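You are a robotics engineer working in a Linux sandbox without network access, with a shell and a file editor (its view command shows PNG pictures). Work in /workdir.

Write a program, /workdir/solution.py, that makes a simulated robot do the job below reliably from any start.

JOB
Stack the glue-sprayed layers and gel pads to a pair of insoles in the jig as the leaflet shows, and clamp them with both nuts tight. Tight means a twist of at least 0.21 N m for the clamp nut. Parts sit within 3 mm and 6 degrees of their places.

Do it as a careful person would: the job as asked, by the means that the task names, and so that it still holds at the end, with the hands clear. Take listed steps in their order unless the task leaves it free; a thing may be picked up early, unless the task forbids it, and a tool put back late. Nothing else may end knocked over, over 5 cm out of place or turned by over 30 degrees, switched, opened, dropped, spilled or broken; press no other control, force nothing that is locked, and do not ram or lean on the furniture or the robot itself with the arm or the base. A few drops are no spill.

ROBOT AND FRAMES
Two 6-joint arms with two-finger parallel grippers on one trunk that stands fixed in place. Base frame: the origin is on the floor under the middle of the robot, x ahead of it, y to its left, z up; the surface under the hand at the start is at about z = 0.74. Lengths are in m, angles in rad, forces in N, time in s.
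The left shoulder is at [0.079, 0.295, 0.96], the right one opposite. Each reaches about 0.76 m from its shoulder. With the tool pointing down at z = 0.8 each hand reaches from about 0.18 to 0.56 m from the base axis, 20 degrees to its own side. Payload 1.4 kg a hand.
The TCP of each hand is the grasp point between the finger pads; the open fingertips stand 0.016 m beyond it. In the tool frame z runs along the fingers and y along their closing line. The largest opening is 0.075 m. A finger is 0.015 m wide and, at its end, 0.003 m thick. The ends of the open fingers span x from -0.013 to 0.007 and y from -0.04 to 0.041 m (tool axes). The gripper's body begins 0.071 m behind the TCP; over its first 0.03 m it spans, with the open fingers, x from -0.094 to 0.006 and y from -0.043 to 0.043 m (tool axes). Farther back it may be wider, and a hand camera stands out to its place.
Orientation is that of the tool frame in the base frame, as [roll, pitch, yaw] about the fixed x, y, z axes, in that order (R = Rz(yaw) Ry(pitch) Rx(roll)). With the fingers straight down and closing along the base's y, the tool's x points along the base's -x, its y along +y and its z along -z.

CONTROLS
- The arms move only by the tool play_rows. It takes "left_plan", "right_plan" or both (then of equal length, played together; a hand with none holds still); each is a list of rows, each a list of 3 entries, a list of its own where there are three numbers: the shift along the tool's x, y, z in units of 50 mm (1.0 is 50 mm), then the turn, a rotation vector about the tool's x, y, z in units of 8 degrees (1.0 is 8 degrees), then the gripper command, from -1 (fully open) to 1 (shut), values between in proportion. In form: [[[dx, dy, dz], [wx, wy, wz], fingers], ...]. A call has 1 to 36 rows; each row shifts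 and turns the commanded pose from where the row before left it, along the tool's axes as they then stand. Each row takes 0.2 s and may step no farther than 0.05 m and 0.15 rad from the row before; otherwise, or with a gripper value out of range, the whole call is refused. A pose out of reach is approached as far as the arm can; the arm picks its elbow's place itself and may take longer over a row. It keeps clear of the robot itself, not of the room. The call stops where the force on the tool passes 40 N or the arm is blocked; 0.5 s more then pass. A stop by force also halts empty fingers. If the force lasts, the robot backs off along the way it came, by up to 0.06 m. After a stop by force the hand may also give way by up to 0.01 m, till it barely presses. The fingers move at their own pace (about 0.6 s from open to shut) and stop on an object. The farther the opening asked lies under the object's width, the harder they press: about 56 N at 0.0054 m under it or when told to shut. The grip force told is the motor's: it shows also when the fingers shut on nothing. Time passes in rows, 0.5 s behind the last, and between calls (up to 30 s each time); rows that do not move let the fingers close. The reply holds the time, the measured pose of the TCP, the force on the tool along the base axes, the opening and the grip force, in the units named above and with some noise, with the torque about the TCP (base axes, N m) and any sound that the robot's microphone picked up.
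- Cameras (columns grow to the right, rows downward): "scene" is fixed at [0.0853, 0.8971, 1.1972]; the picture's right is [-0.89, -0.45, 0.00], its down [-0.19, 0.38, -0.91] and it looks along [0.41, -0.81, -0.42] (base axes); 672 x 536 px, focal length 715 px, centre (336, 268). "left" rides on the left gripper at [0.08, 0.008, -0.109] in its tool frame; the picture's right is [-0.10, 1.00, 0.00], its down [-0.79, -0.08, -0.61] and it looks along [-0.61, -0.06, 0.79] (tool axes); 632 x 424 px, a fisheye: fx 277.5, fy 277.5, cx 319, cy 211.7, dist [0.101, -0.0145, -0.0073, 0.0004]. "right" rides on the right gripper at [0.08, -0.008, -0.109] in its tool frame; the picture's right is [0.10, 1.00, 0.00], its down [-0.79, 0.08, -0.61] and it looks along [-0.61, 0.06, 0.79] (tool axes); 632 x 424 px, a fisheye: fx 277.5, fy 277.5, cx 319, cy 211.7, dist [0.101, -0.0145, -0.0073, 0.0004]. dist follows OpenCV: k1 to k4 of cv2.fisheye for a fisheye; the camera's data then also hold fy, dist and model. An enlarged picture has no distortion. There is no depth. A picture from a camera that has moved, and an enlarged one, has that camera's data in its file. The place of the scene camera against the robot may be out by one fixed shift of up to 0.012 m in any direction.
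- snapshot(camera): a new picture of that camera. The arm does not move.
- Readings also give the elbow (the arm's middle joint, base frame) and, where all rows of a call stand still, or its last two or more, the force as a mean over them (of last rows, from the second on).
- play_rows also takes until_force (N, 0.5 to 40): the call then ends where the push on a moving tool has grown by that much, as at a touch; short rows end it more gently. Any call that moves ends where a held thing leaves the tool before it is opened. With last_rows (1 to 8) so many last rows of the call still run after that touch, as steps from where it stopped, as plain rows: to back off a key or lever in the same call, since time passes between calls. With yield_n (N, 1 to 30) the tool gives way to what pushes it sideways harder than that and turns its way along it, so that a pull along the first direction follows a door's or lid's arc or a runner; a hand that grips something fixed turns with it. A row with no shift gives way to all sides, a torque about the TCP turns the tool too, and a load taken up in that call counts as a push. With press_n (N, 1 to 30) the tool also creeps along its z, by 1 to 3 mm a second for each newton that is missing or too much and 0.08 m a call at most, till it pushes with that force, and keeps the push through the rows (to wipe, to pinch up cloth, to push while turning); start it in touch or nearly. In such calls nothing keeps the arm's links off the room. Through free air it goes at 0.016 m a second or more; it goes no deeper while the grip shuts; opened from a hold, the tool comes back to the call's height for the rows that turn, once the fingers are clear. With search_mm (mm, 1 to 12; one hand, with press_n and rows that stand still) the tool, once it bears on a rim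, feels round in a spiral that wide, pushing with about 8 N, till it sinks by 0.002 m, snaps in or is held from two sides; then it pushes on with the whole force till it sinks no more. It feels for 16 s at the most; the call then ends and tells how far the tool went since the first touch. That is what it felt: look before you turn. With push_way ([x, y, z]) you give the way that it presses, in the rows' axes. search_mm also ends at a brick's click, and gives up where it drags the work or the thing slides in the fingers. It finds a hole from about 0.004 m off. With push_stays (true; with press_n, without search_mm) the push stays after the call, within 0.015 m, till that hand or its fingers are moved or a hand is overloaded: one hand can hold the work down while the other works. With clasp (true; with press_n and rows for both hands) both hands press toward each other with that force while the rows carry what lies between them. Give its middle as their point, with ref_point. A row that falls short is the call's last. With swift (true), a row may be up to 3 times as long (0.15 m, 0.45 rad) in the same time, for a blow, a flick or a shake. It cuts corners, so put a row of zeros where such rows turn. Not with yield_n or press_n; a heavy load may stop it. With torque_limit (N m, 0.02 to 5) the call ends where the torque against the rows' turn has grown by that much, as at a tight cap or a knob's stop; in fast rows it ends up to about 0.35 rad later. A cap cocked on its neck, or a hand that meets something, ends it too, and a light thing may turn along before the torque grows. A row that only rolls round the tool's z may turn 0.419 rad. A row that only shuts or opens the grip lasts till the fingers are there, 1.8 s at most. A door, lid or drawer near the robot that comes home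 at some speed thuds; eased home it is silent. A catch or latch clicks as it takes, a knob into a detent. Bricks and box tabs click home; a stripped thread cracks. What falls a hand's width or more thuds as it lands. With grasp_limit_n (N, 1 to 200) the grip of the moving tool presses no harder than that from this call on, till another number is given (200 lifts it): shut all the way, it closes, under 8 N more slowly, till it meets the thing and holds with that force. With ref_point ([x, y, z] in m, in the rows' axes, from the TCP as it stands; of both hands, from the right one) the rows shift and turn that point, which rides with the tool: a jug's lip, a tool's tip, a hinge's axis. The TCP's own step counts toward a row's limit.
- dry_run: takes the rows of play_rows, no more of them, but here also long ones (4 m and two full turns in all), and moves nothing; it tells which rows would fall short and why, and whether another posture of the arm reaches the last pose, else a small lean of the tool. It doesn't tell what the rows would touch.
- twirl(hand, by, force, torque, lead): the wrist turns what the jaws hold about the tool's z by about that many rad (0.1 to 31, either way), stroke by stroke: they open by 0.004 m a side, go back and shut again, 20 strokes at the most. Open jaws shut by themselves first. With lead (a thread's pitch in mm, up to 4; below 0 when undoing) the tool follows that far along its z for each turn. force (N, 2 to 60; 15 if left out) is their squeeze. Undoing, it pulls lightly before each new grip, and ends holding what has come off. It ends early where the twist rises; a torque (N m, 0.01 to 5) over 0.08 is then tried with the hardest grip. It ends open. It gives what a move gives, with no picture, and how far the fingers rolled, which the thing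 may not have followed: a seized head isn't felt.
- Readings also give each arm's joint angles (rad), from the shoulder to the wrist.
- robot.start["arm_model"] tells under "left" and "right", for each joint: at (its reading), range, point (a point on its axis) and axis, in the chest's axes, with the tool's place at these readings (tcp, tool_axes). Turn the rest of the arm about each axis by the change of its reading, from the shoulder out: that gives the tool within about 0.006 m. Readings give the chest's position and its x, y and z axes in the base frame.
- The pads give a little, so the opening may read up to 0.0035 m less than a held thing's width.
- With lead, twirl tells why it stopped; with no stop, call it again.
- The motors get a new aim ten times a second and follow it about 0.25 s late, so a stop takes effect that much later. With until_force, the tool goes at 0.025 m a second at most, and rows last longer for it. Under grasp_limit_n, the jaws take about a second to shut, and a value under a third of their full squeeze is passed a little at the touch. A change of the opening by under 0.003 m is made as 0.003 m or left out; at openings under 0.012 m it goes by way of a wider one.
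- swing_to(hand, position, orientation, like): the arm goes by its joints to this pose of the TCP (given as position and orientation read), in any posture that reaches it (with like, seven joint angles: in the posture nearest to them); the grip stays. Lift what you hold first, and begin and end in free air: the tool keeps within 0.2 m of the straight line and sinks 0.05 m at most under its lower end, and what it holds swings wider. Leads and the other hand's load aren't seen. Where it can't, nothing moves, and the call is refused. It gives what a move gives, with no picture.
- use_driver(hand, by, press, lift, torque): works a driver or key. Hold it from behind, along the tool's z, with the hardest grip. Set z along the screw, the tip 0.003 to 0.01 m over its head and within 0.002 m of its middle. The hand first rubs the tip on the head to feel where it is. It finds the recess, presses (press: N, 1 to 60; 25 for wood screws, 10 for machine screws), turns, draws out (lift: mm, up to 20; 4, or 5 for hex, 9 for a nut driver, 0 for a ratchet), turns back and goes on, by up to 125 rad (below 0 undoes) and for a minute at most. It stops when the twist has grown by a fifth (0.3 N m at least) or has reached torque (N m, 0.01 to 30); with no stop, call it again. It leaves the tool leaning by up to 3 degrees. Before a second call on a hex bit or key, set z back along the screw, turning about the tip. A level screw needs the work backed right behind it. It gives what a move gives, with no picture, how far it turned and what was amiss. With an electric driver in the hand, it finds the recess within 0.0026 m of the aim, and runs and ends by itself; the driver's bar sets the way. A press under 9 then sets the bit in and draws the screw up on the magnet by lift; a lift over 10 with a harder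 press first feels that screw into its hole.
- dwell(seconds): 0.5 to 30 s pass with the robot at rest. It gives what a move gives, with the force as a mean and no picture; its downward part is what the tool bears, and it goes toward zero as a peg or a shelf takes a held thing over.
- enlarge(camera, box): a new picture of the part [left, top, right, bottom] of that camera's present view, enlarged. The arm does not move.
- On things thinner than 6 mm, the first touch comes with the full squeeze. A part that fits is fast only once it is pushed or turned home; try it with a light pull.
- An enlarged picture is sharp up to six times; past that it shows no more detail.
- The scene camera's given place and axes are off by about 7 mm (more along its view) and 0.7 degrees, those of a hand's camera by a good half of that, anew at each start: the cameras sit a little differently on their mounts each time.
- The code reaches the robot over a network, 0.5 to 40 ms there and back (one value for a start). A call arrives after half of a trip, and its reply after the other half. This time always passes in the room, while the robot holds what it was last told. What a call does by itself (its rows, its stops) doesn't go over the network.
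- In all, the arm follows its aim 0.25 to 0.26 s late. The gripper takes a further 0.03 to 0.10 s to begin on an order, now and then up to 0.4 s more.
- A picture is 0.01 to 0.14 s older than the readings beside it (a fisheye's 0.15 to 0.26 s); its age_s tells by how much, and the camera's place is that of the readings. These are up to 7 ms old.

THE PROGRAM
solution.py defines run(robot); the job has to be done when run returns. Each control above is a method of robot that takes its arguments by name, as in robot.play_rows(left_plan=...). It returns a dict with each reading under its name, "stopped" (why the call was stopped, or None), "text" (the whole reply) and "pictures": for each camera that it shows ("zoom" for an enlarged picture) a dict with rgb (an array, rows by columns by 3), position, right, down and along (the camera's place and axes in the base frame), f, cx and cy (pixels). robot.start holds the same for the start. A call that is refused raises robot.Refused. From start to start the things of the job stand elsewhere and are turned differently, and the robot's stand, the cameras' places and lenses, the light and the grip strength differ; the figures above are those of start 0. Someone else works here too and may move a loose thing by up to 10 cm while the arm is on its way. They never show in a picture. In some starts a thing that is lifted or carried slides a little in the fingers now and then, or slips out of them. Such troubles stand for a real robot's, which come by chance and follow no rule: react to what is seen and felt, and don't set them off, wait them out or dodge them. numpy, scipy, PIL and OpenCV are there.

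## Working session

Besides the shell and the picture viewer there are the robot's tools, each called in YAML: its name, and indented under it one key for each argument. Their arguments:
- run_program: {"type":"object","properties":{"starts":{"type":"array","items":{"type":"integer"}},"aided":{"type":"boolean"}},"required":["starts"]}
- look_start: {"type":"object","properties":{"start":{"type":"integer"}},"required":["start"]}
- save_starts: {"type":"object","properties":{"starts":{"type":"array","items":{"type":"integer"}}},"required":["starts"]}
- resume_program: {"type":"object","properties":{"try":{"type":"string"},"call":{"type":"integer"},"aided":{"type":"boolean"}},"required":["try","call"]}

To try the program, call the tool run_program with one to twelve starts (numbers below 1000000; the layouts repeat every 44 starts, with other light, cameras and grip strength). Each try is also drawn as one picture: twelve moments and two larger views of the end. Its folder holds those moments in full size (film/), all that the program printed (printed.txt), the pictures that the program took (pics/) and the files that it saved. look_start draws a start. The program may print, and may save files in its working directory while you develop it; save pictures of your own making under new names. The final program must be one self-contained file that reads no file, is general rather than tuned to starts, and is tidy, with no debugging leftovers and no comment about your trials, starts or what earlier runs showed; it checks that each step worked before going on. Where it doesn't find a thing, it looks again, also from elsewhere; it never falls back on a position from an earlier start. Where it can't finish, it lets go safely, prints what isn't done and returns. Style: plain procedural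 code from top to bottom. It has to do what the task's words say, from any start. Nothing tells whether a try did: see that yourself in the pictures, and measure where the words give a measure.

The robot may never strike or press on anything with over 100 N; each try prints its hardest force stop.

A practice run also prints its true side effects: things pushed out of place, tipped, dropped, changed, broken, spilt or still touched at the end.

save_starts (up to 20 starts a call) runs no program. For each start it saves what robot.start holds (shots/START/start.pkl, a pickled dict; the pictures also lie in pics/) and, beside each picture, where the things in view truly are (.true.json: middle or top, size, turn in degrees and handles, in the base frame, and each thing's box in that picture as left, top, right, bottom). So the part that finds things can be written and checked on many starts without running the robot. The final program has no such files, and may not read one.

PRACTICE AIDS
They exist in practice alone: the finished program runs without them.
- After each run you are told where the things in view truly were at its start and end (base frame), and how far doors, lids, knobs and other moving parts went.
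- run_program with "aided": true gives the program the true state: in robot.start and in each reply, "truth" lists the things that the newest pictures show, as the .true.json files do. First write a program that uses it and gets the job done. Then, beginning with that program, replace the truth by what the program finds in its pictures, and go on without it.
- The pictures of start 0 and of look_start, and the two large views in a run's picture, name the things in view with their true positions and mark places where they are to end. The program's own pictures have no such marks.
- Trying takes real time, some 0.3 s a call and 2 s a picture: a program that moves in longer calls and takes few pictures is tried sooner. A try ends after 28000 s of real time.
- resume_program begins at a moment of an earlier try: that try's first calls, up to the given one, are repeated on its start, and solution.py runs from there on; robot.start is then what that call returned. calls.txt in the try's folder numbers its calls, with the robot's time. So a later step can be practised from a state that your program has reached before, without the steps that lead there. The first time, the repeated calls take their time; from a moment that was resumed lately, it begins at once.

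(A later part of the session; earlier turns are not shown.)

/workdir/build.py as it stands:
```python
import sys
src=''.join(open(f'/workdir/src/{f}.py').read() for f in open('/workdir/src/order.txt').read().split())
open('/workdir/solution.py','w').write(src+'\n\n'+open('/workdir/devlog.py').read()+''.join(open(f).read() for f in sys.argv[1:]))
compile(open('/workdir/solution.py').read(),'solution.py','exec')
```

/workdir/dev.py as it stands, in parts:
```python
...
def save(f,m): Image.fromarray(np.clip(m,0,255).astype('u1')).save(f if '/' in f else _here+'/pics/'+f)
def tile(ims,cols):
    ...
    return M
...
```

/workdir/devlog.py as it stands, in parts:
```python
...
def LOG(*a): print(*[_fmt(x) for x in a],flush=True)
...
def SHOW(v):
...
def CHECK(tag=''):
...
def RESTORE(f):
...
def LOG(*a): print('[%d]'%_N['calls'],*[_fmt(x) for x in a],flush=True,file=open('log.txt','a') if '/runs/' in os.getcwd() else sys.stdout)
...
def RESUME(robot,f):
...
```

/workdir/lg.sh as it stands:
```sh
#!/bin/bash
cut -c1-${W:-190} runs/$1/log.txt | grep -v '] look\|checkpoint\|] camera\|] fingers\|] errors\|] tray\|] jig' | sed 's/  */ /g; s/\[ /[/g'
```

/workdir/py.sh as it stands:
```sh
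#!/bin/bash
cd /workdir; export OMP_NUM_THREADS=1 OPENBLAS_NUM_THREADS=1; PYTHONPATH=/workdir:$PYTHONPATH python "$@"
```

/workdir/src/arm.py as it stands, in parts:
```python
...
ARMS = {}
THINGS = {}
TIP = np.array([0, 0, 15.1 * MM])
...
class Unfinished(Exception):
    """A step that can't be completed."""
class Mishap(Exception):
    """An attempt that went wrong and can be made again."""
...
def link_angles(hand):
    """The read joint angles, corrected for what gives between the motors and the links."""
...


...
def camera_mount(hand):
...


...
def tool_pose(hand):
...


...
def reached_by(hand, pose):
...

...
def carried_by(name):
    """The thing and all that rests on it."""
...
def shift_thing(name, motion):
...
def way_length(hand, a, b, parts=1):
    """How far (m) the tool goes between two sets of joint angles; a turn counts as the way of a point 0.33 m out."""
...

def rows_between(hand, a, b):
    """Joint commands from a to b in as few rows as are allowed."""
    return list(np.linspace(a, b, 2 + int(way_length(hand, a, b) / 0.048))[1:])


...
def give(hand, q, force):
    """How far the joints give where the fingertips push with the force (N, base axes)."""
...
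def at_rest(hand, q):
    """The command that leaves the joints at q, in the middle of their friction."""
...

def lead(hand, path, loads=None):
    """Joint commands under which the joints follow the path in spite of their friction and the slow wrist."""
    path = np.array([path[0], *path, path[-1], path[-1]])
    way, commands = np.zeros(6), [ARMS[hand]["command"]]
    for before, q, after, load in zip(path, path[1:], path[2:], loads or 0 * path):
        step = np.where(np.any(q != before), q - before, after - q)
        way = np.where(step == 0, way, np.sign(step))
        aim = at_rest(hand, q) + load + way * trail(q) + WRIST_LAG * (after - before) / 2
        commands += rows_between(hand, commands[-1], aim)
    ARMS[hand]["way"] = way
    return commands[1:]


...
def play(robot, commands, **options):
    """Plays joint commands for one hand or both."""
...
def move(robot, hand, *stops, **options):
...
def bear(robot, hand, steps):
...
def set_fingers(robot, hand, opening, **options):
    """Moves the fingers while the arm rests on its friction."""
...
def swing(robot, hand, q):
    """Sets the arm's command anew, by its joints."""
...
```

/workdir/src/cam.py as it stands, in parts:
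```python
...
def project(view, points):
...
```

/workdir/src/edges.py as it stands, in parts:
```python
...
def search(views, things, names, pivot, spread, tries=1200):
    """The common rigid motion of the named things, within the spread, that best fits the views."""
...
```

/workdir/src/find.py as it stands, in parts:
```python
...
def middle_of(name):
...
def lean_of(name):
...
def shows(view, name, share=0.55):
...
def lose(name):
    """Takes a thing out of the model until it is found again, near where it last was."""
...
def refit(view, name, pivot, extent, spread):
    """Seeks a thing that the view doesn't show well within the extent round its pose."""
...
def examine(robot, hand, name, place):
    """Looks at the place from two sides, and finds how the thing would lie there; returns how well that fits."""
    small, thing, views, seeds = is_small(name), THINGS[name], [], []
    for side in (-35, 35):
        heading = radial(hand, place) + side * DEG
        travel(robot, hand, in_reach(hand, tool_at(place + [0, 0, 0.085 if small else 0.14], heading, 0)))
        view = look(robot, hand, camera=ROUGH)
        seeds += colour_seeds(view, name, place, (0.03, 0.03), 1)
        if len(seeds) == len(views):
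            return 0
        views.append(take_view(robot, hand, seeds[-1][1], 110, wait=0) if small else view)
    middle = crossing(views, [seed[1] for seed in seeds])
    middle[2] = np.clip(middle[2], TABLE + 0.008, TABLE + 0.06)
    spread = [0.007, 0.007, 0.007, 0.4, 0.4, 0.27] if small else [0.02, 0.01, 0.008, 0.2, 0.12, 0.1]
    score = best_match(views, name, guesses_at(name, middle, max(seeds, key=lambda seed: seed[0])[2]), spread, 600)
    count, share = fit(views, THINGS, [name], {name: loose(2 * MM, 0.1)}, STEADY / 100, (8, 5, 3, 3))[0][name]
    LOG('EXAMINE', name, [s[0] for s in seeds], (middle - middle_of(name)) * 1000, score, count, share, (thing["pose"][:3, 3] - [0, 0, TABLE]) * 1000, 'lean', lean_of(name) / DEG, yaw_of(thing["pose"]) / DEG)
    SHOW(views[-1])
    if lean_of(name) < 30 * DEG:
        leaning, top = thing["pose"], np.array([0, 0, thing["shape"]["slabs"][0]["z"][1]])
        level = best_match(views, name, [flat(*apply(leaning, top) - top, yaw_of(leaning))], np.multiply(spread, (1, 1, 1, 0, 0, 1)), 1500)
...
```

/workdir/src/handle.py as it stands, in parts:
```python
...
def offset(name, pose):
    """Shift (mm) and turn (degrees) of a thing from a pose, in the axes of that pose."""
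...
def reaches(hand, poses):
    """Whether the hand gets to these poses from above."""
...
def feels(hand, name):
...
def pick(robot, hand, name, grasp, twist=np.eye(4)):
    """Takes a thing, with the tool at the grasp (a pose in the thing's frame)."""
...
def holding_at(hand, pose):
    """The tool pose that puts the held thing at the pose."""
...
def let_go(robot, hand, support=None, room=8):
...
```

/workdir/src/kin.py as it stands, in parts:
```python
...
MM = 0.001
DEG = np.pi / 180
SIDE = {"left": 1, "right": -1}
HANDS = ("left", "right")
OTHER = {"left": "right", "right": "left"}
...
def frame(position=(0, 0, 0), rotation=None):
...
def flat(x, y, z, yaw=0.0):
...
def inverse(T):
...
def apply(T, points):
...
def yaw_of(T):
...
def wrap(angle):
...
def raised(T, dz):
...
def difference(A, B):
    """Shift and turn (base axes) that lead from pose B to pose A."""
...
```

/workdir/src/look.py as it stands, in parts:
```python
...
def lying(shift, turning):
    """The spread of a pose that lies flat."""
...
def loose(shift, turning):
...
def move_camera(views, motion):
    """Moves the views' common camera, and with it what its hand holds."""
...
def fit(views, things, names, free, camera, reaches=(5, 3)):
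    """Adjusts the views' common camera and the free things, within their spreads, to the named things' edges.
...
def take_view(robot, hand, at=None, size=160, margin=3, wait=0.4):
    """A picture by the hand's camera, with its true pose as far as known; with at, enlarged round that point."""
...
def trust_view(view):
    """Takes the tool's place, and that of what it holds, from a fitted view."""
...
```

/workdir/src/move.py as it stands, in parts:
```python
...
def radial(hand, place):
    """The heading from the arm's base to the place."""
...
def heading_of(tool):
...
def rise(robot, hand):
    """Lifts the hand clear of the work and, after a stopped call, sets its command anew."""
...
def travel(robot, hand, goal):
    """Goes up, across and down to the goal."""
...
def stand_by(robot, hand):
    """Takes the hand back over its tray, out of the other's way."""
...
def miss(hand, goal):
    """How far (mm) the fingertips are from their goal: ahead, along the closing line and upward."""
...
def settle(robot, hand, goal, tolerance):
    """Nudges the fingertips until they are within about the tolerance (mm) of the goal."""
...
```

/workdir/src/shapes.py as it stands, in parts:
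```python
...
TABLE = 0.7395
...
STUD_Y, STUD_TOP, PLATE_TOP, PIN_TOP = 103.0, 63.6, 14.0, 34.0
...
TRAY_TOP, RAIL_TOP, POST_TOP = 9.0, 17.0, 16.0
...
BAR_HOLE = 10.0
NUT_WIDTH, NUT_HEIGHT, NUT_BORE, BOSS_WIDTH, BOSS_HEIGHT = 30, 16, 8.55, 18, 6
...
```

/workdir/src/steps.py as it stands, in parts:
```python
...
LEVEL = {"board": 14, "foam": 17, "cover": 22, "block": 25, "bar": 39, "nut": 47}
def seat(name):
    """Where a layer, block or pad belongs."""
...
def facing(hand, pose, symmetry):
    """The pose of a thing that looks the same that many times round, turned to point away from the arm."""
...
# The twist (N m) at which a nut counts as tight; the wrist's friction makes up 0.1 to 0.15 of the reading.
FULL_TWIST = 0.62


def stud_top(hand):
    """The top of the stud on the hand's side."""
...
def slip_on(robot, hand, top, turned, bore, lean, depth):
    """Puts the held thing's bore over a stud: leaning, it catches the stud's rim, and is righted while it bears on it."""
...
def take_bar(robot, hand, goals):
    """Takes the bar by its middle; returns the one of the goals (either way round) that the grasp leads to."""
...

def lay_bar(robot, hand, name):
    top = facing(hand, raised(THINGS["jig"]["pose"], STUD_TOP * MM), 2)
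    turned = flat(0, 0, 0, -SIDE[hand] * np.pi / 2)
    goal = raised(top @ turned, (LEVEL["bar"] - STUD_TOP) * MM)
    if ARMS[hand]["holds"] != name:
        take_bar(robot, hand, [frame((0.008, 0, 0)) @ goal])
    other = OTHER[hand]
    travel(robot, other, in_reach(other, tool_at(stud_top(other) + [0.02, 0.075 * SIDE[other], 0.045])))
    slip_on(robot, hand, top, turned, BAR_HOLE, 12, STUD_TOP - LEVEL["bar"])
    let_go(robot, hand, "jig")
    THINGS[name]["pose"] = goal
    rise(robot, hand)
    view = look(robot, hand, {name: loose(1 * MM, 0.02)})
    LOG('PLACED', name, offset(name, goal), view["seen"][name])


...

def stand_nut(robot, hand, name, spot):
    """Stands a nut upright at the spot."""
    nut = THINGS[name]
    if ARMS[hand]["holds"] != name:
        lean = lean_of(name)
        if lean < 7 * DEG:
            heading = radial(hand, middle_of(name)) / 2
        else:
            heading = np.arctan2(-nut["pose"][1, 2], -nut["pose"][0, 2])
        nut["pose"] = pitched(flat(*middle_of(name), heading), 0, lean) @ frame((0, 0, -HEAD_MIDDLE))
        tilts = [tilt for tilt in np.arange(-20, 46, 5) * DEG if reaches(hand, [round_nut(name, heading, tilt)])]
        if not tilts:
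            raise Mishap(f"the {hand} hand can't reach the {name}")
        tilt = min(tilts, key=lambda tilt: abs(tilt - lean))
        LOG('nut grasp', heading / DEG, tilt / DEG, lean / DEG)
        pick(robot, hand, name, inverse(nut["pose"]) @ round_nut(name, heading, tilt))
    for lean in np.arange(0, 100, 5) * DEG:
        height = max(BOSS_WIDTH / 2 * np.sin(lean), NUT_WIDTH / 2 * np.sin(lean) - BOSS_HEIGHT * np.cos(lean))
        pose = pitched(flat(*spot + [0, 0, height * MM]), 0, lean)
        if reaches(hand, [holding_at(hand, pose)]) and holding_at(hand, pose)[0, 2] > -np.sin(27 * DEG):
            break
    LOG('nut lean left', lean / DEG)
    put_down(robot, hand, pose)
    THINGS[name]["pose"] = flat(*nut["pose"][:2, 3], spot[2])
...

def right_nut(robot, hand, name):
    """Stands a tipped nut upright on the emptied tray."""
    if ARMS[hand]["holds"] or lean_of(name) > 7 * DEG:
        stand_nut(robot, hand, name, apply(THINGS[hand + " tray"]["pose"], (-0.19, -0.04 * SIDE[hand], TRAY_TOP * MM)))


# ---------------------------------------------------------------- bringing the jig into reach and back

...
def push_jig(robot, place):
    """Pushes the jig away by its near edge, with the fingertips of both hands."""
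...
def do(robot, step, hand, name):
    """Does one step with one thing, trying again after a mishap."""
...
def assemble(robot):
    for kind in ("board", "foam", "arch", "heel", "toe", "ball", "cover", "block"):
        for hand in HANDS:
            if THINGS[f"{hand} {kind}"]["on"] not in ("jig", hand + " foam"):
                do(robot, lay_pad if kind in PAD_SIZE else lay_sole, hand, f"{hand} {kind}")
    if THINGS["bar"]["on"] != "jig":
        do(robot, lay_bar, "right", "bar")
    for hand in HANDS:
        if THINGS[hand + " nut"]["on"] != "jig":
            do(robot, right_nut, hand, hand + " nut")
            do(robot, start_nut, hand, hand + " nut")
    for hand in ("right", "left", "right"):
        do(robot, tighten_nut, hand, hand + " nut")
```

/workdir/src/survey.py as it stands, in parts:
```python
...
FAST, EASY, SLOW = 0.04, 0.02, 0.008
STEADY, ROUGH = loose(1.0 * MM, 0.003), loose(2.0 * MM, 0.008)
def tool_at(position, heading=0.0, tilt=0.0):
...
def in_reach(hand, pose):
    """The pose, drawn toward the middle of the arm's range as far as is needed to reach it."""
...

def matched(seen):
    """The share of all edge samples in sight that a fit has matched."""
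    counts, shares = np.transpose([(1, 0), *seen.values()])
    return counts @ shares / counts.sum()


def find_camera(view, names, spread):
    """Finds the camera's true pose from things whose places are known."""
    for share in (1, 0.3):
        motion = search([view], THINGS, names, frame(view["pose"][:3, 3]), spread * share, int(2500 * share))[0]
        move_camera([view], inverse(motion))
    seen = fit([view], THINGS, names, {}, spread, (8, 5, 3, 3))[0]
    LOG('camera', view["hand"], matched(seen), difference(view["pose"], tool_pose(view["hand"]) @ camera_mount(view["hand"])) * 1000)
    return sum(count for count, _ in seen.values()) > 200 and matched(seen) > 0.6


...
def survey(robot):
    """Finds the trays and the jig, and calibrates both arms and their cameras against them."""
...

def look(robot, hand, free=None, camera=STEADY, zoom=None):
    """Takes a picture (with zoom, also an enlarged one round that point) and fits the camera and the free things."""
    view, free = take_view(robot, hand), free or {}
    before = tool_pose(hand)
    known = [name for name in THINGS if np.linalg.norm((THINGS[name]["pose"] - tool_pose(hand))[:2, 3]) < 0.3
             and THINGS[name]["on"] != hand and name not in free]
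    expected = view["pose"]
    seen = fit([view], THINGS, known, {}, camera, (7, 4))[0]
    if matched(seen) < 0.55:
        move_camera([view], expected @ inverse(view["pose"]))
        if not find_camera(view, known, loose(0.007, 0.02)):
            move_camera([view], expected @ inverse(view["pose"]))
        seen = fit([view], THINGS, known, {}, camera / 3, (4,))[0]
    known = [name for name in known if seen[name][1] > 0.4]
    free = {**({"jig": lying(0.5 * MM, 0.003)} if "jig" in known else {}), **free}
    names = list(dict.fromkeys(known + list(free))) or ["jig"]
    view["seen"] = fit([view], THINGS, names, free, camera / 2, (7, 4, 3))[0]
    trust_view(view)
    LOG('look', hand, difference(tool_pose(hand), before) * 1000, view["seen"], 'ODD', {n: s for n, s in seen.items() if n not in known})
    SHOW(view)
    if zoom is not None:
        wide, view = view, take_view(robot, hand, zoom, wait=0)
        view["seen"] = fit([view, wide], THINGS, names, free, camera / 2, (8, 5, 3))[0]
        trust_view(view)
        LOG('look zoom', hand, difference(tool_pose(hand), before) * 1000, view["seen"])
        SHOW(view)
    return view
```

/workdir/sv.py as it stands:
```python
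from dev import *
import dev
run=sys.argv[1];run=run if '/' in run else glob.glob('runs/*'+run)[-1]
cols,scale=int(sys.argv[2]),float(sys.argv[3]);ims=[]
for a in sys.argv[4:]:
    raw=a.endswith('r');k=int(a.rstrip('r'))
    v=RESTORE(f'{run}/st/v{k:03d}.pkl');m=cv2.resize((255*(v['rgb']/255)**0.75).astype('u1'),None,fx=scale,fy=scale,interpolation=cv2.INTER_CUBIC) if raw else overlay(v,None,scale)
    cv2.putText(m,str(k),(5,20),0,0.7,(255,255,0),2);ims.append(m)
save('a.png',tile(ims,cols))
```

```bash
cd /workdir && cat > /tmp/a.py <<'E'
from dev import *
for r,k in (('036',459),('037',468),('037',511),('037',532),('037',546),('037',580)):
    v=RESTORE(f'runs/{r}_start22/st/v{k}.pkl');h=v['hand']
    J=flat(0.4947,0.0193,TABLE,4.25*DEG);shift_thing('jig',J@inverse(THINGS['jig']['pose']))
    ARMS[h]['rest']=np.eye(4);move_camera([v],tool_pose(h)@camera_mount(h)@inverse(v['pose']))
    s=fit([v],THINGS,['jig','left tray','right tray'],{'jig':lying(1*MM,0.005)},ROUGH,(7,4,3,3))[0]
    LOG(k,s,difference(v['pose'],tool_pose(h)@camera_mount(h))*1e3,difference(THINGS['jig']['pose'],J)*1e3)
    ns=['left block','right block']+(['bar'] if k>505 else [])+(['left nut'] if k>540 else [])
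    s=fit([v],THINGS,ns,{n:loose(2*MM,0.02) for n in ns},STEADY/100,(7,4,3,3))[0]
    for n in ns:
        LOG('  ',n,s[n],offset(n,seat(n) if 'block' in n else raised(THINGS['jig']['pose'],0.039)))
    if k>505: LOG('  bar ends',(apply(THINGS['bar']['pose'],[(0.103,0,0.008),(-0.103,0,0.008)])-[0,0,TABLE]).ravel()*1e3)
E
./py.sh /tmp/a.py; ls runs/037_start22/film; ./py.sh sv.py 037_start22 2 1.3 511 511r 532 532r
```

```text
[459] 459 jig:365/0.81 Ltray:127/0.97 Rtray:124/0.98 [-2.0 -0.9 -0.5 -0.3 0.2 2.2] [-1.3 1.0 -0.0 -0.0 0.0 -1.1]
[459]    left block 182/0.92 [-0.4 -0.9 -0.6 0.6 -0.1 -0.3]
[459]    right block 207/0.95 [-0.0 -1.7 -0.5 1.0 0.2 0.5]
[468] 468 jig:348/0.71 Ltray:95/0.98 Rtray:108/0.76 [-1.2 -0.2 -0.3 1.1 -4.4 -0.3] [-0.6 -1.1 0.0 0.0 0.0 0.9]
[468]    left block 212/0.89 [0.0 -0.3 -1.3 -0.2 -0.2 -0.2]
[468]    right block 189/0.88 [-0.1 -1.0 -1.4 -0.3 -0.3 0.5]
[511] 511 jig:264/0.86 Ltray:111/0.95 [-0.1 2.4 -1.8 1.1 5.1 11.5] [0.0 0.7 -0.0 -0.0 -0.0 -2.3]
[511]    left block 197/0.96 [1.0 -0.5 -1.1 0.3 0.0 0.1]
[511]    right block 158/0.92 [1.4 -1.4 -1.0 0.1 0.1 0.8]
[511]    bar 181/0.81 [0.2 -3.5 5.3 0.3 1.5 90.4]
[511]   bar ends [487 119 50.9 503 -86.0 53.7]
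[532] 532 jig:222/0.68 Ltray:132/0.97 Rtray:108/0.86 [-0.9 -0.2 0.5 1.7 -0.1 -0.7] [-1.1 -0.7 -0.0 0.0 0.0 4.4]
[532]    left block 116/0.98 [0.3 -0.5 -0.4 -0.2 0.0 -0.3]
[532]    right block 184/0.95 [-0.1 -1.1 -0.5 -0.2 -0.0 0.2]
[532]    bar 345/0.37 [-7.9 -0.4 15.0 1.3 -5.1 93.9]
[532]   bar ends [470 119 69.1 501 -84.7 54.9]
[546] 546 jig:172/0.76 Ltray:90/1.00 [1.8 0.2 0.8 2.6 1.8 -1.8] [0.5 -0.0 -0.0 -0.0 0.0 -4.8]
[546]    left block 165/0.98 [0.5 -1.2 0.5 -0.8 0.7 0.4]
[546]    right block 49/0.82 [0.9 -1.3 0.3 -0.5 0.3 0.8]
[546]    bar 119/1.00 [0.0 -1.7 6.0 3.2 1.3 90.8]
[546]    left nut 133/0.91 [-0.3 103 16.8 0.0 0.0 9.0]
[546]   bar ends [487 120 55.2 504 -85.1 50.9]
[580] 580 jig:173/0.81 Ltray:89/1.00 [0.9 1.5 1.1 -2.3 0.8 -3.7] [0.8 -0.5 -0.0 -0.0 0.0 1.3]
[580]    left block 172/0.99 [0.2 -0.6 1.2 -0.9 0.9 0.1]
[580]    right block 54/0.83 [0.1 -1.0 0.1 -0.9 -0.2 0.4]
[580]    bar 130/1.00 [-0.8 -5.0 6.8 2.1 1.5 90.2]
[580]    left nut 139/0.93 [-0.3 104 16.7 -0.0 0.0 -6.6]
[580]   bar ends [487 116 54.6 504 -88.9 53.1]
00_768s.png
01_810s.png
02_858s.png
03_954s.png
04_1006s.png
05_1060s.png
06_1121s.png
07_1181s.png
08_1243s.png
09_1384s.png
10_1460s.png
11_1465s.png
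```

View /workdir/pics/a.png

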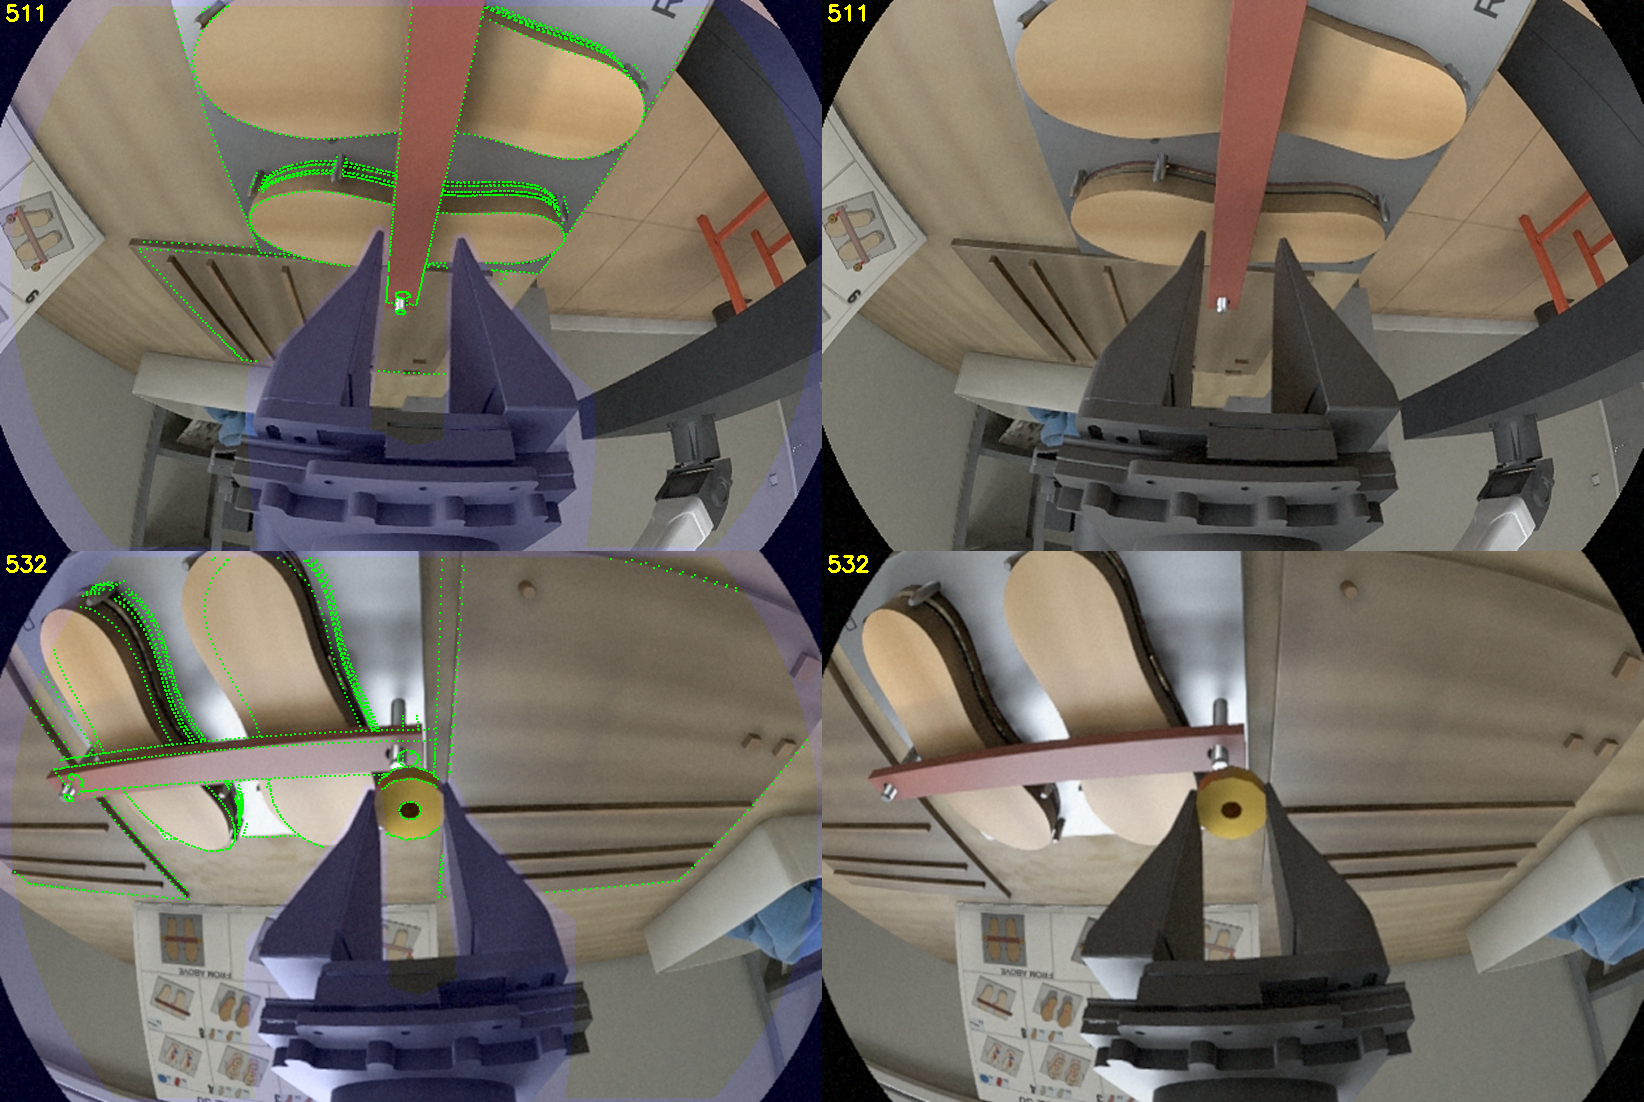

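```bash
cd /workdir && cat > /tmp/a.py <<'E'
from dev import *
ims=[]
for f,h in (('037_start22/st/v468','left'),('037_start22/st/v532','left'),('040_start22/st/v200','left'),('039_start22/st/v149','right')):
    v=RESTORE(f'runs/{f}.pkl')
    c=project(v,stud_top(h)-[0,0,0.02]).astype(int)
    m=v['rgb'][max(c[1]-45,0):c[1]+45,c[0]-35:c[0]+35]
    ims.append(cv2.resize((255*(m/255)**0.6).astype('u1'),None,fx=6,fy=6,interpolation=cv2.INTER_CUBIC))
save('a.png',tile(ims,4))
E
./py.sh /tmp/a.py; grep -h -B1 "PLACED bar" runs/*/log.txt | grep -v look | cut -c1-100; for f in $(grep -l "PLACED bar" runs/*/log.txt); do echo $f; grep -v "look" $f | grep -B2 "PLACED bar" | cut -c1-100; done
```

```text
[453] PLACED bar [-0.6 -0.8 5.5 -1.2 1.4 0.3] 256/0.85
--
[425] PLACED bar [1.2 0.8 1.3 -0.3 0.4 -0.3] 249/0.89
--
[511] PLACED bar [-0.2 -0.5 3.6 0.8 -0.3 -0.8] 180/0.72
runs/033_start22/log.txt
[449] slip [-0.2 1.1 -6.7 0.3 0.3 90.1]
[450] slip [-0.5 0.7 -17.3 0.3 0.2 90.0]
[453] PLACED bar [-0.6 -0.8 5.5 -1.2 1.4 0.3] 256/0.85
runs/033_start3/log.txt
[421] slip [0.7 0.2 -6.9 -0.2 0.3 89.8]
[422] slip [0.5 1.1 -22.0 0.1 0.1 89.7]
[425] PLACED bar [1.2 0.8 1.3 -0.3 0.4 -0.3] 249/0.89
runs/037_start22/log.txt
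[507] slip [1.2 0.5 -5.2 -0.2 -0.5 90.1]
[508] slip [0.6 -0.3 -18.7 0.5 -0.1 90.1]
[511] PLACED bar [-0.2 -0.5 3.6 0.8 -0.3 -0.8] 180/0.72
```

View /workdir/pics/a.png

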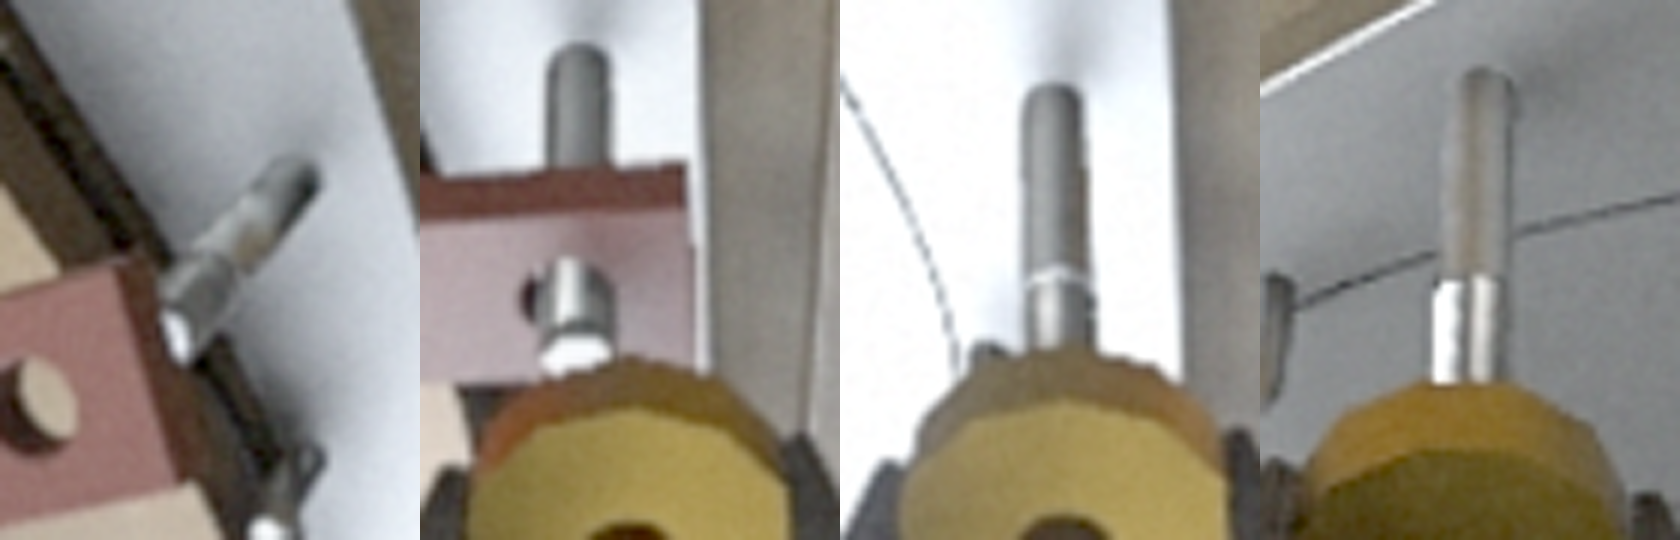

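```bash
cd /workdir && python - <<'E'
import re
def sub(f,a,b,n=1):
    s=open(f).read();assert a in s,(f,a);open(f,'w').write(s.replace(a,b) if n==0 else s.replace(a,b,n))
sub('src/arm.py','''def rows_between(hand, a, b):
    """Joint commands from a to b in as few rows as are allowed."""
    return list(np.linspace(a, b, 2 + int(way_length(hand, a, b) / 0.048))[1:])''','''def rows_between(hand, a, b, swift=False):
    """Joint commands from a to b in as few rows as are allowed."""
    return list(np.linspace(a, b, 2 + int(way_length(hand, a, b) / (0.144 if swift else 0.048)))[1:])''')
sub('src/arm.py','def lead(hand, path, loads=None):','def lead(hand, path, loads=None, swift=False):')
sub('src/arm.py','commands += rows_between(hand, commands[-1], aim)','commands += rows_between(hand, commands[-1], aim, swift)')
s=open('src/survey.py').read()
s=s[:s.index('def look(')]+'''def follow(view, base):
    """Seeks the jig or a tray, with all that is on it, where the view doesn't show it in its place."""
    names, was = carried_by(base), THINGS[base]["pose"]
    for extent, tries in (([0.015, 0.015, 0, 0, 0, 0.08], 1000), ([0.11, 0.11, 0, 0, 0, 0.4], 15000)):
        for spread in ((extent, tries), ([0.006, 0.006, 0, 0, 0, 0.04], 300)):
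            shift_thing(base, search([view], THINGS, names, THINGS[base]["pose"], *spread)[0])
        seen = fit([view], THINGS, names, {base: lying(0.005, 0.05)}, STEADY)[0]
        LOG('FOLLOW', base, in_view(seen), matched(seen), offset(base, was))
        if in_view(seen) > 150 and matched(seen) > 0.7:
            if np.linalg.norm(difference(THINGS[base]["pose"], was) / loose(0.01, 0.1)) > 1:
                raise Mishap(f"the {base} has moved")
            return
        shift_thing(base, was @ inverse(THINGS[base]["pose"]))


def look(robot, hand, free=None, zoom=None):
    """Takes a picture (with zoom, also an enlarged one round that point) and fits the camera and the free things."""
    ARMS[hand]["rest"] = np.eye(4)
    view, free = take_view(robot, hand), free or {}
    before = tool_pose(hand)
    known = [name for name in THINGS if np.linalg.norm((THINGS[name]["pose"] - tool_pose(hand))[:2, 3]) < 0.4
             and THINGS[name]["on"] not in HANDS and name not in free]
    expected = view["pose"]
    seen = fit([view], THINGS, known, {}, ROUGH, (7, 4))[0]
    if matched(seen) < 0.55:
        move_camera([view], expected @ inverse(view["pose"]))
        if not find_camera(view, known, 2 * ROUGH):
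            move_camera([view], expected @ inverse(view["pose"]))
        seen = fit([view], THINGS, known, {}, ROUGH / 3, (4,))[0]
    for base in ("jig", hand + " tray"):
        group = {name: seen[name] for name in carried_by(base) if name in seen}
        if in_view(group) > 150 and matched(group) < 0.45:
            follow(view, base)
            seen = fit([view], THINGS, known, {}, ROUGH / 3, (4,))[0]
    known = [name for name in known if seen[name][1] > 0.4]
    free = {**({"jig": lying(0.5 * MM, 0.003)} if "jig" in known else {}), **free}
    names = list(dict.fromkeys(known + list(free))) or ["jig"]
    view["seen"] = fit([view], THINGS, names, free, ROUGH / 2, (7, 4, 3))[0]
    trust_view(view)
    LOG('look', hand, difference(tool_pose(hand), before) * 1000, view["seen"], 'ODD', {n: s for n, s in seen.items() if n not in known})
    SHOW(view)
    if zoom is not None:
        wide, view = view, take_view(robot, hand, zoom, wait=0)
        view["seen"] = fit([view, wide], THINGS, names, free, ROUGH / 2, (8, 5, 3))[0]
        trust_view(view)
        LOG('look zoom', hand, difference(tool_pose(hand), before) * 1000, view["seen"])
        SHOW(view)
    return view
'''
s=s.replace('''def matched(seen):''','''def in_view(seen):
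    return sum(count for count, _ in seen.values())


def matched(seen):''').replace("return sum(count for count, _ in seen.values()) > 200","return in_view(seen) > 200")
open('src/survey.py','w').write(s)
for f in ('find','handle','steps'):
    s=open(f'src/{f}.py').read()
    s=s.replace(', camera=ROUGH)',')')
    s=re.sub(r'(look\(robot.*), ROUGH([,)])',r'\1\2',s)
    open(f'src/{f}.py','w').write(s)
sub('src/find.py','TABLE + 0.06)','TABLE + 0.07)')
s=open('src/steps.py').read()
s=s.replace('look(robot, OTHER[hand], {"bar": STEADY / 100})','look(robot, OTHER[hand])')
a,b=s.index('def lay_bar'),s.index('def stand_nut')
s=s[:a]+'''def wiggle_down(robot, hand, goal):
    """Wiggles the held bar past the studs' shoulders, down on to the blocks."""
    pattern = [(1, 0, 0), (-1, 0, 0), (0, 1, 0), (0, -1, 0), (0.5, 0, 1), (-0.5, 0, -1), (0, 0, 0)]
    ways = np.vstack([np.linspace(a, b, 4)[1:] for a, b in zip([(0, 0, 0)] + pattern, pattern)])
    for size in (1, 1.5, 2, 2):
        height = offset("bar", goal)[2]
        if height < 1.5:
            break
        bear(robot, hand, [(holding_at(hand, goal @ flat(x * MM, y * MM, height * (1 - k / len(ways)) * MM, yaw * 0.01)),
                            goal[:3, :3] @ [0.5 * x, 0.5 * y, -0.7]) for k, (x, y, yaw) in enumerate(size * ways)])
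        LOG('wiggle', offset("bar", goal))


def lay_bar(robot, hand, name):
    """Puts the bar over both studs and down on the blocks."""
    top = facing(hand, raised(THINGS["jig"]["pose"], STUD_TOP * MM), 2)
    turned = flat(0, 0, 0, -SIDE[hand] * np.pi / 2)
    goal = raised(top @ turned, (LEVEL["bar"] - STUD_TOP) * MM)
    if ARMS[hand]["holds"] != name:
        take_bar(robot, hand, [frame((0.008, 0, 0)) @ goal])
    if np.any(np.abs(offset(name, goal)) > (6, 4, 13, 10, 8, 2)):
        other = OTHER[hand]
        travel(robot, other, in_reach(other, tool_at(stud_top(other) + [0.02, 0.075 * SIDE[other], 0.045])))
        slip_on(robot, hand, top, turned, BAR_HOLE, 12, STUD_TOP - LEVEL["bar"])
    wiggle_down(robot, hand, goal)
    let_go(robot, hand, "jig")
    THINGS[name]["pose"] = raised(goal, offset(name, goal)[2] * MM)
    rise(robot, hand)
    view = look(robot, hand, {name: np.array([0.5 * MM, 0.5 * MM, 3 * MM, 0.04, 0.01, 0.01])})
    ends = (apply(THINGS[name]["pose"], [(0.09, 0, 0), (-0.09, 0, 0)])[:, 2] - goal[2, 3]) / MM
    LOG('PLACED', name, offset(name, goal), ends, view["seen"][name])
    if not shows(view, name, 0.6):
        lose(name)
    if not shows(view, name, 0.6) or ends.mean() > 3 or ends.max() > 4.5:
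        raise Mishap("the bar doesn't lie on the blocks")


def round_nut(name, heading, tilt, depth=4.5):
    """The tool pose that has a nut's head between the fingers, their tips that far (mm) past its middle."""
    return tool_at(middle_of(name), heading, tilt) @ frame((0, 0, depth * MM) - TIP)


def stroke_range(hand):
    """A tilt, and the headings between which the hand can turn a nut on its stud at that tilt."""
    top = stud_top(hand)
    ranges = []
    for tilt in np.arange(0, 34, 4) * DEG:
        ends = []
        for way in (-1, 1):
            headings = radial(hand, top) + way * np.arange(0, 100, 5) * DEG
            free = [reaches(hand, [tool_at(top + [0.004, 0, 0.003], heading, tilt)]) for heading in headings]
            ends.append(headings[max(np.argmin(free + [False]) - 1, 0)])
        ranges.append((ends[1] - ends[0] - 2 * tilt, tilt, *ends))
    return max(ranges)[1:]


def circle(robot, hand, name, heading, tilt, pace, press=0, **options):
    """Takes the tool round the axis of a nut on its stud to the heading, by pace (rad) a row."""
    start = radial(hand, middle_of(name))
    start += wrap(heading_of(tool_pose(hand)) - start)
    shares = np.cumsum([0.3, 0.7] + [1] * int(max(abs(heading - start) / pace - 1, 0)) + [0.7, 0.3])
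    headings = start + (heading - start) * shares / shares[-1]
    path = [link_angles(hand)] + [reached_by(hand, round_nut(name, each, tilt)) for each in headings]
    commands = lead(hand, path, [give(hand, q, [0, 0, -press]) for q in path], swift=pace > 0.14)
    return play(robot, {hand: commands}, swift=pace > 0.14, **options)


def nut_height(robot, hand, name):
    """Looks at a nut on its stud; returns its height (mm) over the table."""
    nut = THINGS[name]
    nut.update(on="jig", pose=flat(*stud_top(hand)[:2], nut["pose"][2, 3]))
    free = {name: np.array([2 * MM] * 3 + [1e-6, 1e-6, 0.2]), "bar": loose(0.5 * MM, 0.01)}
    view = look(robot, hand, free)
    refit(view, name, nut["pose"], [0.002, 0.002, 0.01, 0, 0, 0.27], free[name])
    LOG('NUT', view["seen"][name], (nut["pose"][:3, 3] - [*stud_top(hand)[:2], TABLE]) * 1000, THINGS["jig"]["pose"][:2, 3] * 1000, yaw_of(THINGS["jig"]["pose"]) / DEG, lean_of("bar") / DEG, (THINGS["bar"]["pose"][2, 3] - TABLE) * 1000)
    if not shows(view, name, 0.5):
        lose(name)
        raise Mishap(f"the {name} isn't on its stud")
    return (nut["pose"][2, 3] - TABLE) / MM


def grip_nut(robot, hand, name, heading, tilt, squeeze):
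    settle(robot, hand, round_nut(name, heading, tilt), (3, 3.5, 2.5))
    set_fingers(robot, hand, 0, grasp_limit_n=squeeze)
    if not feels(hand, name):
        raise Mishap(f"the fingers missed the {name} on its stud")


def stroke(robot, hand, name, heading, tilt, careful):
    """Turns the gripped nut on to the heading and lets go; returns whether it ran freely."""
    options = {"pace": 0.13, "torque_limit": 0.3} if careful else {"pace": 0.26}
    try:
        reply = circle(robot, hand, name, heading, tilt, press=1, **options)
        LOG('stroke', ARMS[hand]["width"] * 1000, np.array(reply[hand + "_force"]), reply[hand + "_moment"][2], miss(hand, round_nut(name, heading, tilt)))
        free = True
    except Mishap:
        free = False
    set_fingers(robot, hand, NUT_ROOM)
    if careful or not free:
        swing(robot, hand, at_rest(hand, link_angles(hand)))
    return free


def is_tight(robot, hand, name, heading, tilt):
    """Turns a nut on in small steps with the hardest grip; returns whether it bears the full twist."""
    grip_nut(robot, hand, name, heading, tilt, 200)
    twists = []
    for k in range(24):
        here, there = [reached_by(hand, round_nut(name, heading - 0.03 * step, tilt)) for step in (k, k + 1)]
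        twist = play(robot, {hand: [ARMS[hand]["command"] + there - here] * 2})[hand + "_moment"][2]
        twists.append(twist)
        if twist > FULL_TWIST or (k > 6 and twist < 0.18):
            break
    LOG('TWISTS', twists)
    set_fingers(robot, hand, NUT_ROOM)
    return twist > FULL_TWIST


def run_down(robot, hand, name, goal):
    """Turns a nut down its stud, stroke by stroke, to the goal (mm over the table) or until it is tight."""
    tilt, low, high = stroke_range(hand)
    free = not THINGS[name].get("tight")
    if np.linalg.norm(miss(hand, round_nut(name, high, tilt))) > 12:
        ARMS[hand]["opening"] = NUT_ROOM
        travel(robot, hand, raised(round_nut(name, (low + 2 * high) / 3, tilt), 0.02))
        nut_height(robot, hand, name)
        move(robot, hand, (round_nut(name, (low + 2 * high) / 3, tilt), SLOW))
    for count in range(int(14 * np.pi * 2 / (high - low))):
        heading = high if free else (low + 2 * high) / 3
        circle(robot, hand, name, heading, tilt, 0.38)
        if count % 2 == 0 or not free:
            height = nut_height(robot, hand, name)
            if height < goal:
                return
        if not free and is_tight(robot, hand, name, heading, tilt):
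            if height > LEVEL["nut"] + 3:
                raise Unfinished(f"the {name} jams on its stud")
            THINGS[name]["tight"] = True
            return
        grip_nut(robot, hand, name, heading, tilt, 30)
        free = stroke(robot, hand, name, low, tilt, careful=height < LEVEL["nut"] + 2.5)
    raise Unfinished(f"the {name} doesn't come tight")


def start_nut(robot, hand, name):
    """Sets a nut on its stud and runs it down until it is just clear of the bar."""
    nut, (tilt, low, high) = THINGS[name], stroke_range(hand)
    off = offset(name, frame(stud_top(hand)))
    if ARMS[hand]["holds"] or np.hypot(*off[:2]) > 4 or off[2] > -4:
        if ARMS[hand]["holds"] or lean_of(name) > 7 * DEG:
            stand_nut(robot, hand, name, apply(THINGS[hand + " tray"]["pose"], (-0.19, -0.04 * SIDE[hand], TRAY_TOP * MM)))
        nut["pose"] = flat(*nut["pose"][:3, 3], radial(hand, middle_of(name)))
        pick(robot, hand, name, inverse(nut["pose"]) @ round_nut(name, yaw_of(nut["pose"]), tilt, 6.5))
        slip_on(robot, hand, flat(*stud_top(hand), 0.35 * low + 0.65 * high), np.eye(4), NUT_BORE, 16, 8)
        nut.update(on="jig", pose=flat(*nut["pose"][:3, 3]))
        ARMS[hand]["holds"] = None
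        stroke(robot, hand, name, low, tilt, careful=True)
    run_down(robot, hand, name, LEVEL["nut"] + 4)


def tighten_nut(robot, hand, name):
    run_down(robot, hand, name, 0)


'''+s[b:]
s=s.replace('round_nut(name, heading, tilt)])]','round_nut(name, heading, tilt, 6.5)])]').replace('inverse(nut["pose"]) @ round_nut(name, heading, tilt))','inverse(nut["pose"]) @ round_nut(name, heading, tilt, 6.5))')
a,b=s.index('def right_nut'),s.index('# ---------------------------------------------------------------- bringing')
s=s[:a]+s[b:]
s=s.replace('''            do(robot, right_nut, hand, hand + " nut")\n''','')
s=s.replace('FULL_TWIST = 0.62\n','FULL_TWIST = 0.62\nNUT_ROOM = 0.054\n')
open('src/steps.py','w').write(s)
E
grep -n "look(robot" src/*.py | cut -c1-170
cat > exp/n6.py <<'E'
def run(robot):
    robot=RESUME(robot,'040_start22/st/c210.pkl')
    hand,name='left','left nut'
    do(robot,start_nut,hand,name)
    a=ARMS[hand];LOG((a['command']-a['joints'])*1000)
    stand_by(robot,hand)
    do(robot,tighten_nut,hand,name)
E
python build.py exp/n6.py
```

```text
src/find.py:124:        view = look(robot, hand)
src/find.py:175:            for place in likely_places(look(robot, hand), name, station, spot):
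src/handle.py:60:    view = look(robot, hand, {name: spread})
src/handle.py:97:    view = look(robot, hand, free)
src/steps.py:48:    view = look(robot, hand, {name: lying(2 * MM, 0.02)})
src/steps.py:82:    view = look(robot, hand, {pad["on"]: lying(1 * MM, 0.01)}, zoom=middle_of(name))
src/steps.py:197:    views = [look(robot, OTHER[hand]), view]
src/steps.py:269:    view = look(robot, hand, {name: np.array([0.5 * MM, 0.5 * MM, 3 * MM, 0.04, 0.01, 0.01])})
src/steps.py:313:    view = look(robot, hand, free)
src/steps.py:430:    view = look(robot, hand, {name: lying(2 * MM, 0.05)})
src/steps.py:495:        look(robot, hand)
src/steps.py:515:        look(robot, hand)
src/survey.py:158:def look(robot, hand, free=None, zoom=None):
```

resume_program:
  try: "040_start22"
  call: 210

```text
start 22: the program ran to its end; ended at 593 s after 76 calls; force stops 0; side effects: none; picture: runs/042_start22/film.png
truly, at the start (base frame, m): lay-up jig middle [0.595, 0.01, 0.772], turned -90.0 degrees; left-foot fibre board middle [0.627, 0.209, 0.758], turned -91.0 degrees; left-foot cut-out foam layer middle [0.629, 0.309, 0.759], turned -91.0 degrees; left-foot top cover middle [0.63, 0.409, 0.758], turned -91.0 degrees; left-foot press block middle [0.465, 0.256, 0.756], turned -1.0 degrees; heel gel pad middle [0.502, 0.43, 0.758], turned -91.0 degrees; arch gel pad middle [0.434, 0.441, 0.758], turned -91.0 degrees; ball gel pad middle [0.429, 0.391, 0.758], turned -91.0 degrees; toe gel pad middle [0.498, 0.383, 0.758], turned -91.0 degrees; right-foot fibre board middle [0.617, -0.212, 0.758], turned -95.0 degrees; right-foot cut-out foam layer middle [0.609, -0.312, 0.759], turned -95.0 degrees; right-foot top cover middle [0.601, -0.412, 0.758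], turned -95.0 degrees; right-foot press block middle [0.452, -0.244, 0.756], turned 175.0 degrees; heel gel pad middle [0.472, -0.42, 0.758], turned -95.0 degrees; arch gel pad middle [0.403, -0.425, 0.758], turned -95.0 degrees; ball gel pad middle [0.402, -0.375, 0.758], turned -95.0 degrees
truly, at the end (base frame, m): lay-up jig middle [0.474, 0.017, 0.772], turned -90.0 degrees; left-foot fibre board middle [0.627, 0.209, 0.758], turned -91.0 degrees; left-foot cut-out foam layer middle [0.629, 0.309, 0.759], turned -91.0 degrees; left-foot top cover middle [0.63, 0.409, 0.758], turned -91.0 degrees; left-foot press block middle [0.465, 0.256, 0.756], turned -1.0 degrees; heel gel pad middle [0.502, 0.43, 0.758], turned -91.0 degrees; arch gel pad middle [0.434, 0.441, 0.758], turned -91.0 degrees; ball gel pad middle [0.429, 0.391, 0.758], turned -91.0 degrees; toe gel pad middle [0.498, 0.383, 0.758], turned -91.0 degrees; right-foot fibre board middle [0.617, -0.212, 0.758], turned -95.0 degrees; right-foot cut-out foam layer middle [0.609, -0.312, 0.759], turned -95.0 degrees; right-foot top cover middle [0.601, -0.412, 0.758], turned -95.0 degrees; right-foot press block middle [0.452, -0.244, 0.756], turned 175.0 degrees; heel gel pad middle [0.472, -0.42, 0.758], turned -95.0 degrees; arch gel pad middle [0.403, -0.425, 0.758], turned -95.0 degrees; ball gel pad middle [0.402, -0.375, 0.758], turned -95.0 degrees
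```

```bash
cd /workdir; W=170 ./lg.sh 042_start22 | tail -70; grep checkpoint runs/042_start22/log.txt; sed -n '212,232p' runs/042_start22/calls.txt
```

```text
[212] NUT 133/0.85 [-0.3 -0.2 55.0] [494 19.5] 4.18 0.00 -0.00
[212] settled 0 [-0.6 -0.5 -2.3]
[214] stroke 28.90 [5.5 -4.0 -1.3] 0.10 [-1.9 0.1 -3.2]
[216] settled 0 [-1.5 0.0 -1.6]
[218] stroke 28.60 [5.9 -3.9 -0.7] 0.05 [-1.9 0.3 -2.6]
[221] NUT 139/0.94 [-0.1 0.4 52.7] [494 19.5] 4.15 0.00 -0.00
[222] settled 1 [0.4 -0.1 -0.6]
[224] stroke 27.20 [5.6 -3.8 -0.7] 0.08 [1.2 0.5 -1.1]
[226] settled 0 [-0.0 -3.2 -0.3]
[228] stroke 27.20 [3.0 -4.2 -0.5] 0.10 [2.2 0.4 -1.6]
[231] NUT 133/0.92 [-0.1 0.2 51.6] [494 19.5] 4.15 0.00 -0.00
[231] settled 0 [-2.4 -1.8 0.5]
[233] stroke 28.60 [5.7 -2.5 0.0] 0.08 [-2.2 -0.2 -1.0]
[235] settled 0 [-2.3 -0.0 -0.6]
[237] stroke 28.90 [4.9 -1.6 -0.2] 0.03 [-2.6 -0.2 -1.4]
[240] NUT 139/0.94 [-0.2 0.3 50.2] [494 19.5] 4.14 0.00 -0.00
[240] [10.0 -27.8 3.3 -3.0 6.9 9.9]
[244] NUT 134/0.94 [0.4 0.2 49.5] [495 19.3] 4.23 0.00 -0.00
[247] NUT 139/0.96 [-0.2 0.1 50.5] [494 19.3] 4.17 0.00 -0.00
[247] settled 0 [-1.3 -3.3 -0.6]
[249] stroke 28.60 [4.3 -2.5 0.0] 0.09 [-0.6 0.4 -2.3]
[251] settled 0 [-0.3 -1.5 1.2]
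[253] stroke 27.20 [5.8 -3.4 1.1] 0.08 [-0.7 0.5 1.0]
[256] NUT 139/0.98 [-0.2 0.3 48.9] [494 19.4] 4.12 0.00 -0.00
[256] settled 0 [-1.7 -1.6 0.9]
[258] stroke 27.20 [5.3 -3.7 -0.2] 0.06 [0.1 0.3 -1.3]
[261] settled 0 [-0.4 -1.2 -1.3]
[263] stroke 27.20 [5.8 -4.5 -1.5] 0.07 [0.0 0.3 -2.3]
[267] NUT 139/0.96 [-0.2 0.1 48.0] [494 19.5] 4.09 0.00 -0.00
[267] settled 0 [0.4 -1.4 1.4]
[269] stroke 27.20 [4.7 -4.3 0.8] 0.10 [2.3 0.5 0.3]
[272] settled 0 [-1.1 0.5 -0.5]
[274] SAID (stopped in row 29 (left hand): the held thing left the tool; the commanded pose is now the measured one)
[278] NUT 121/0.87 [0.3 0.2 46.2] [495 19.2] 4.19 0.00 -0.00
[278] settled 0 [-0.1 1.9 0.1]
[285] TWISTS (-0.05 0.09 0.22 0.36 0.51 0.64)
[240] === checkpoint left nut clock 492.90 real 54 cpu 2
[286] === checkpoint left nut clock 592.60 real 134 cpu 3
212 433.8 s snapshot
213 435.3 s play_rows
214 439.0 s play_rows
215 440.4 s play_rows
216 443.3 s play_rows
217 444.6 s play_rows
218 448.6 s play_rows
219 449.9 s play_rows
220 452.8 s play_rows
221 453.2 s snapshot
222 454.5 s play_rows
223 455.9 s play_rows
224 459.6 s play_rows
225 461.0 s play_rows
226 464.1 s play_rows
227 465.4 s play_rows
228 469.2 s play_rows
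229 470.5 s play_rows
230 473.5 s play_rows
231 473.9 s snapshot
232 475.5 s play_rows
```

```bash
cd /workdir && cat > exp/n7.py <<'E'
def run(robot):
    robot=RESUME(robot,'036_start22/st/c459.pkl')
    do(robot, lay_bar, "right", "bar")
    do(robot,start_nut,'left','left nut')
    stand_by(robot,'left')
    push_jig(robot,np.array([0.595,THINGS['jig']['pose'][1,3],TABLE]))
    for h in HANDS: stand_by(robot,h)
    CHECK()
E
python build.py exp/n7.py
```

```text
(no output)
```

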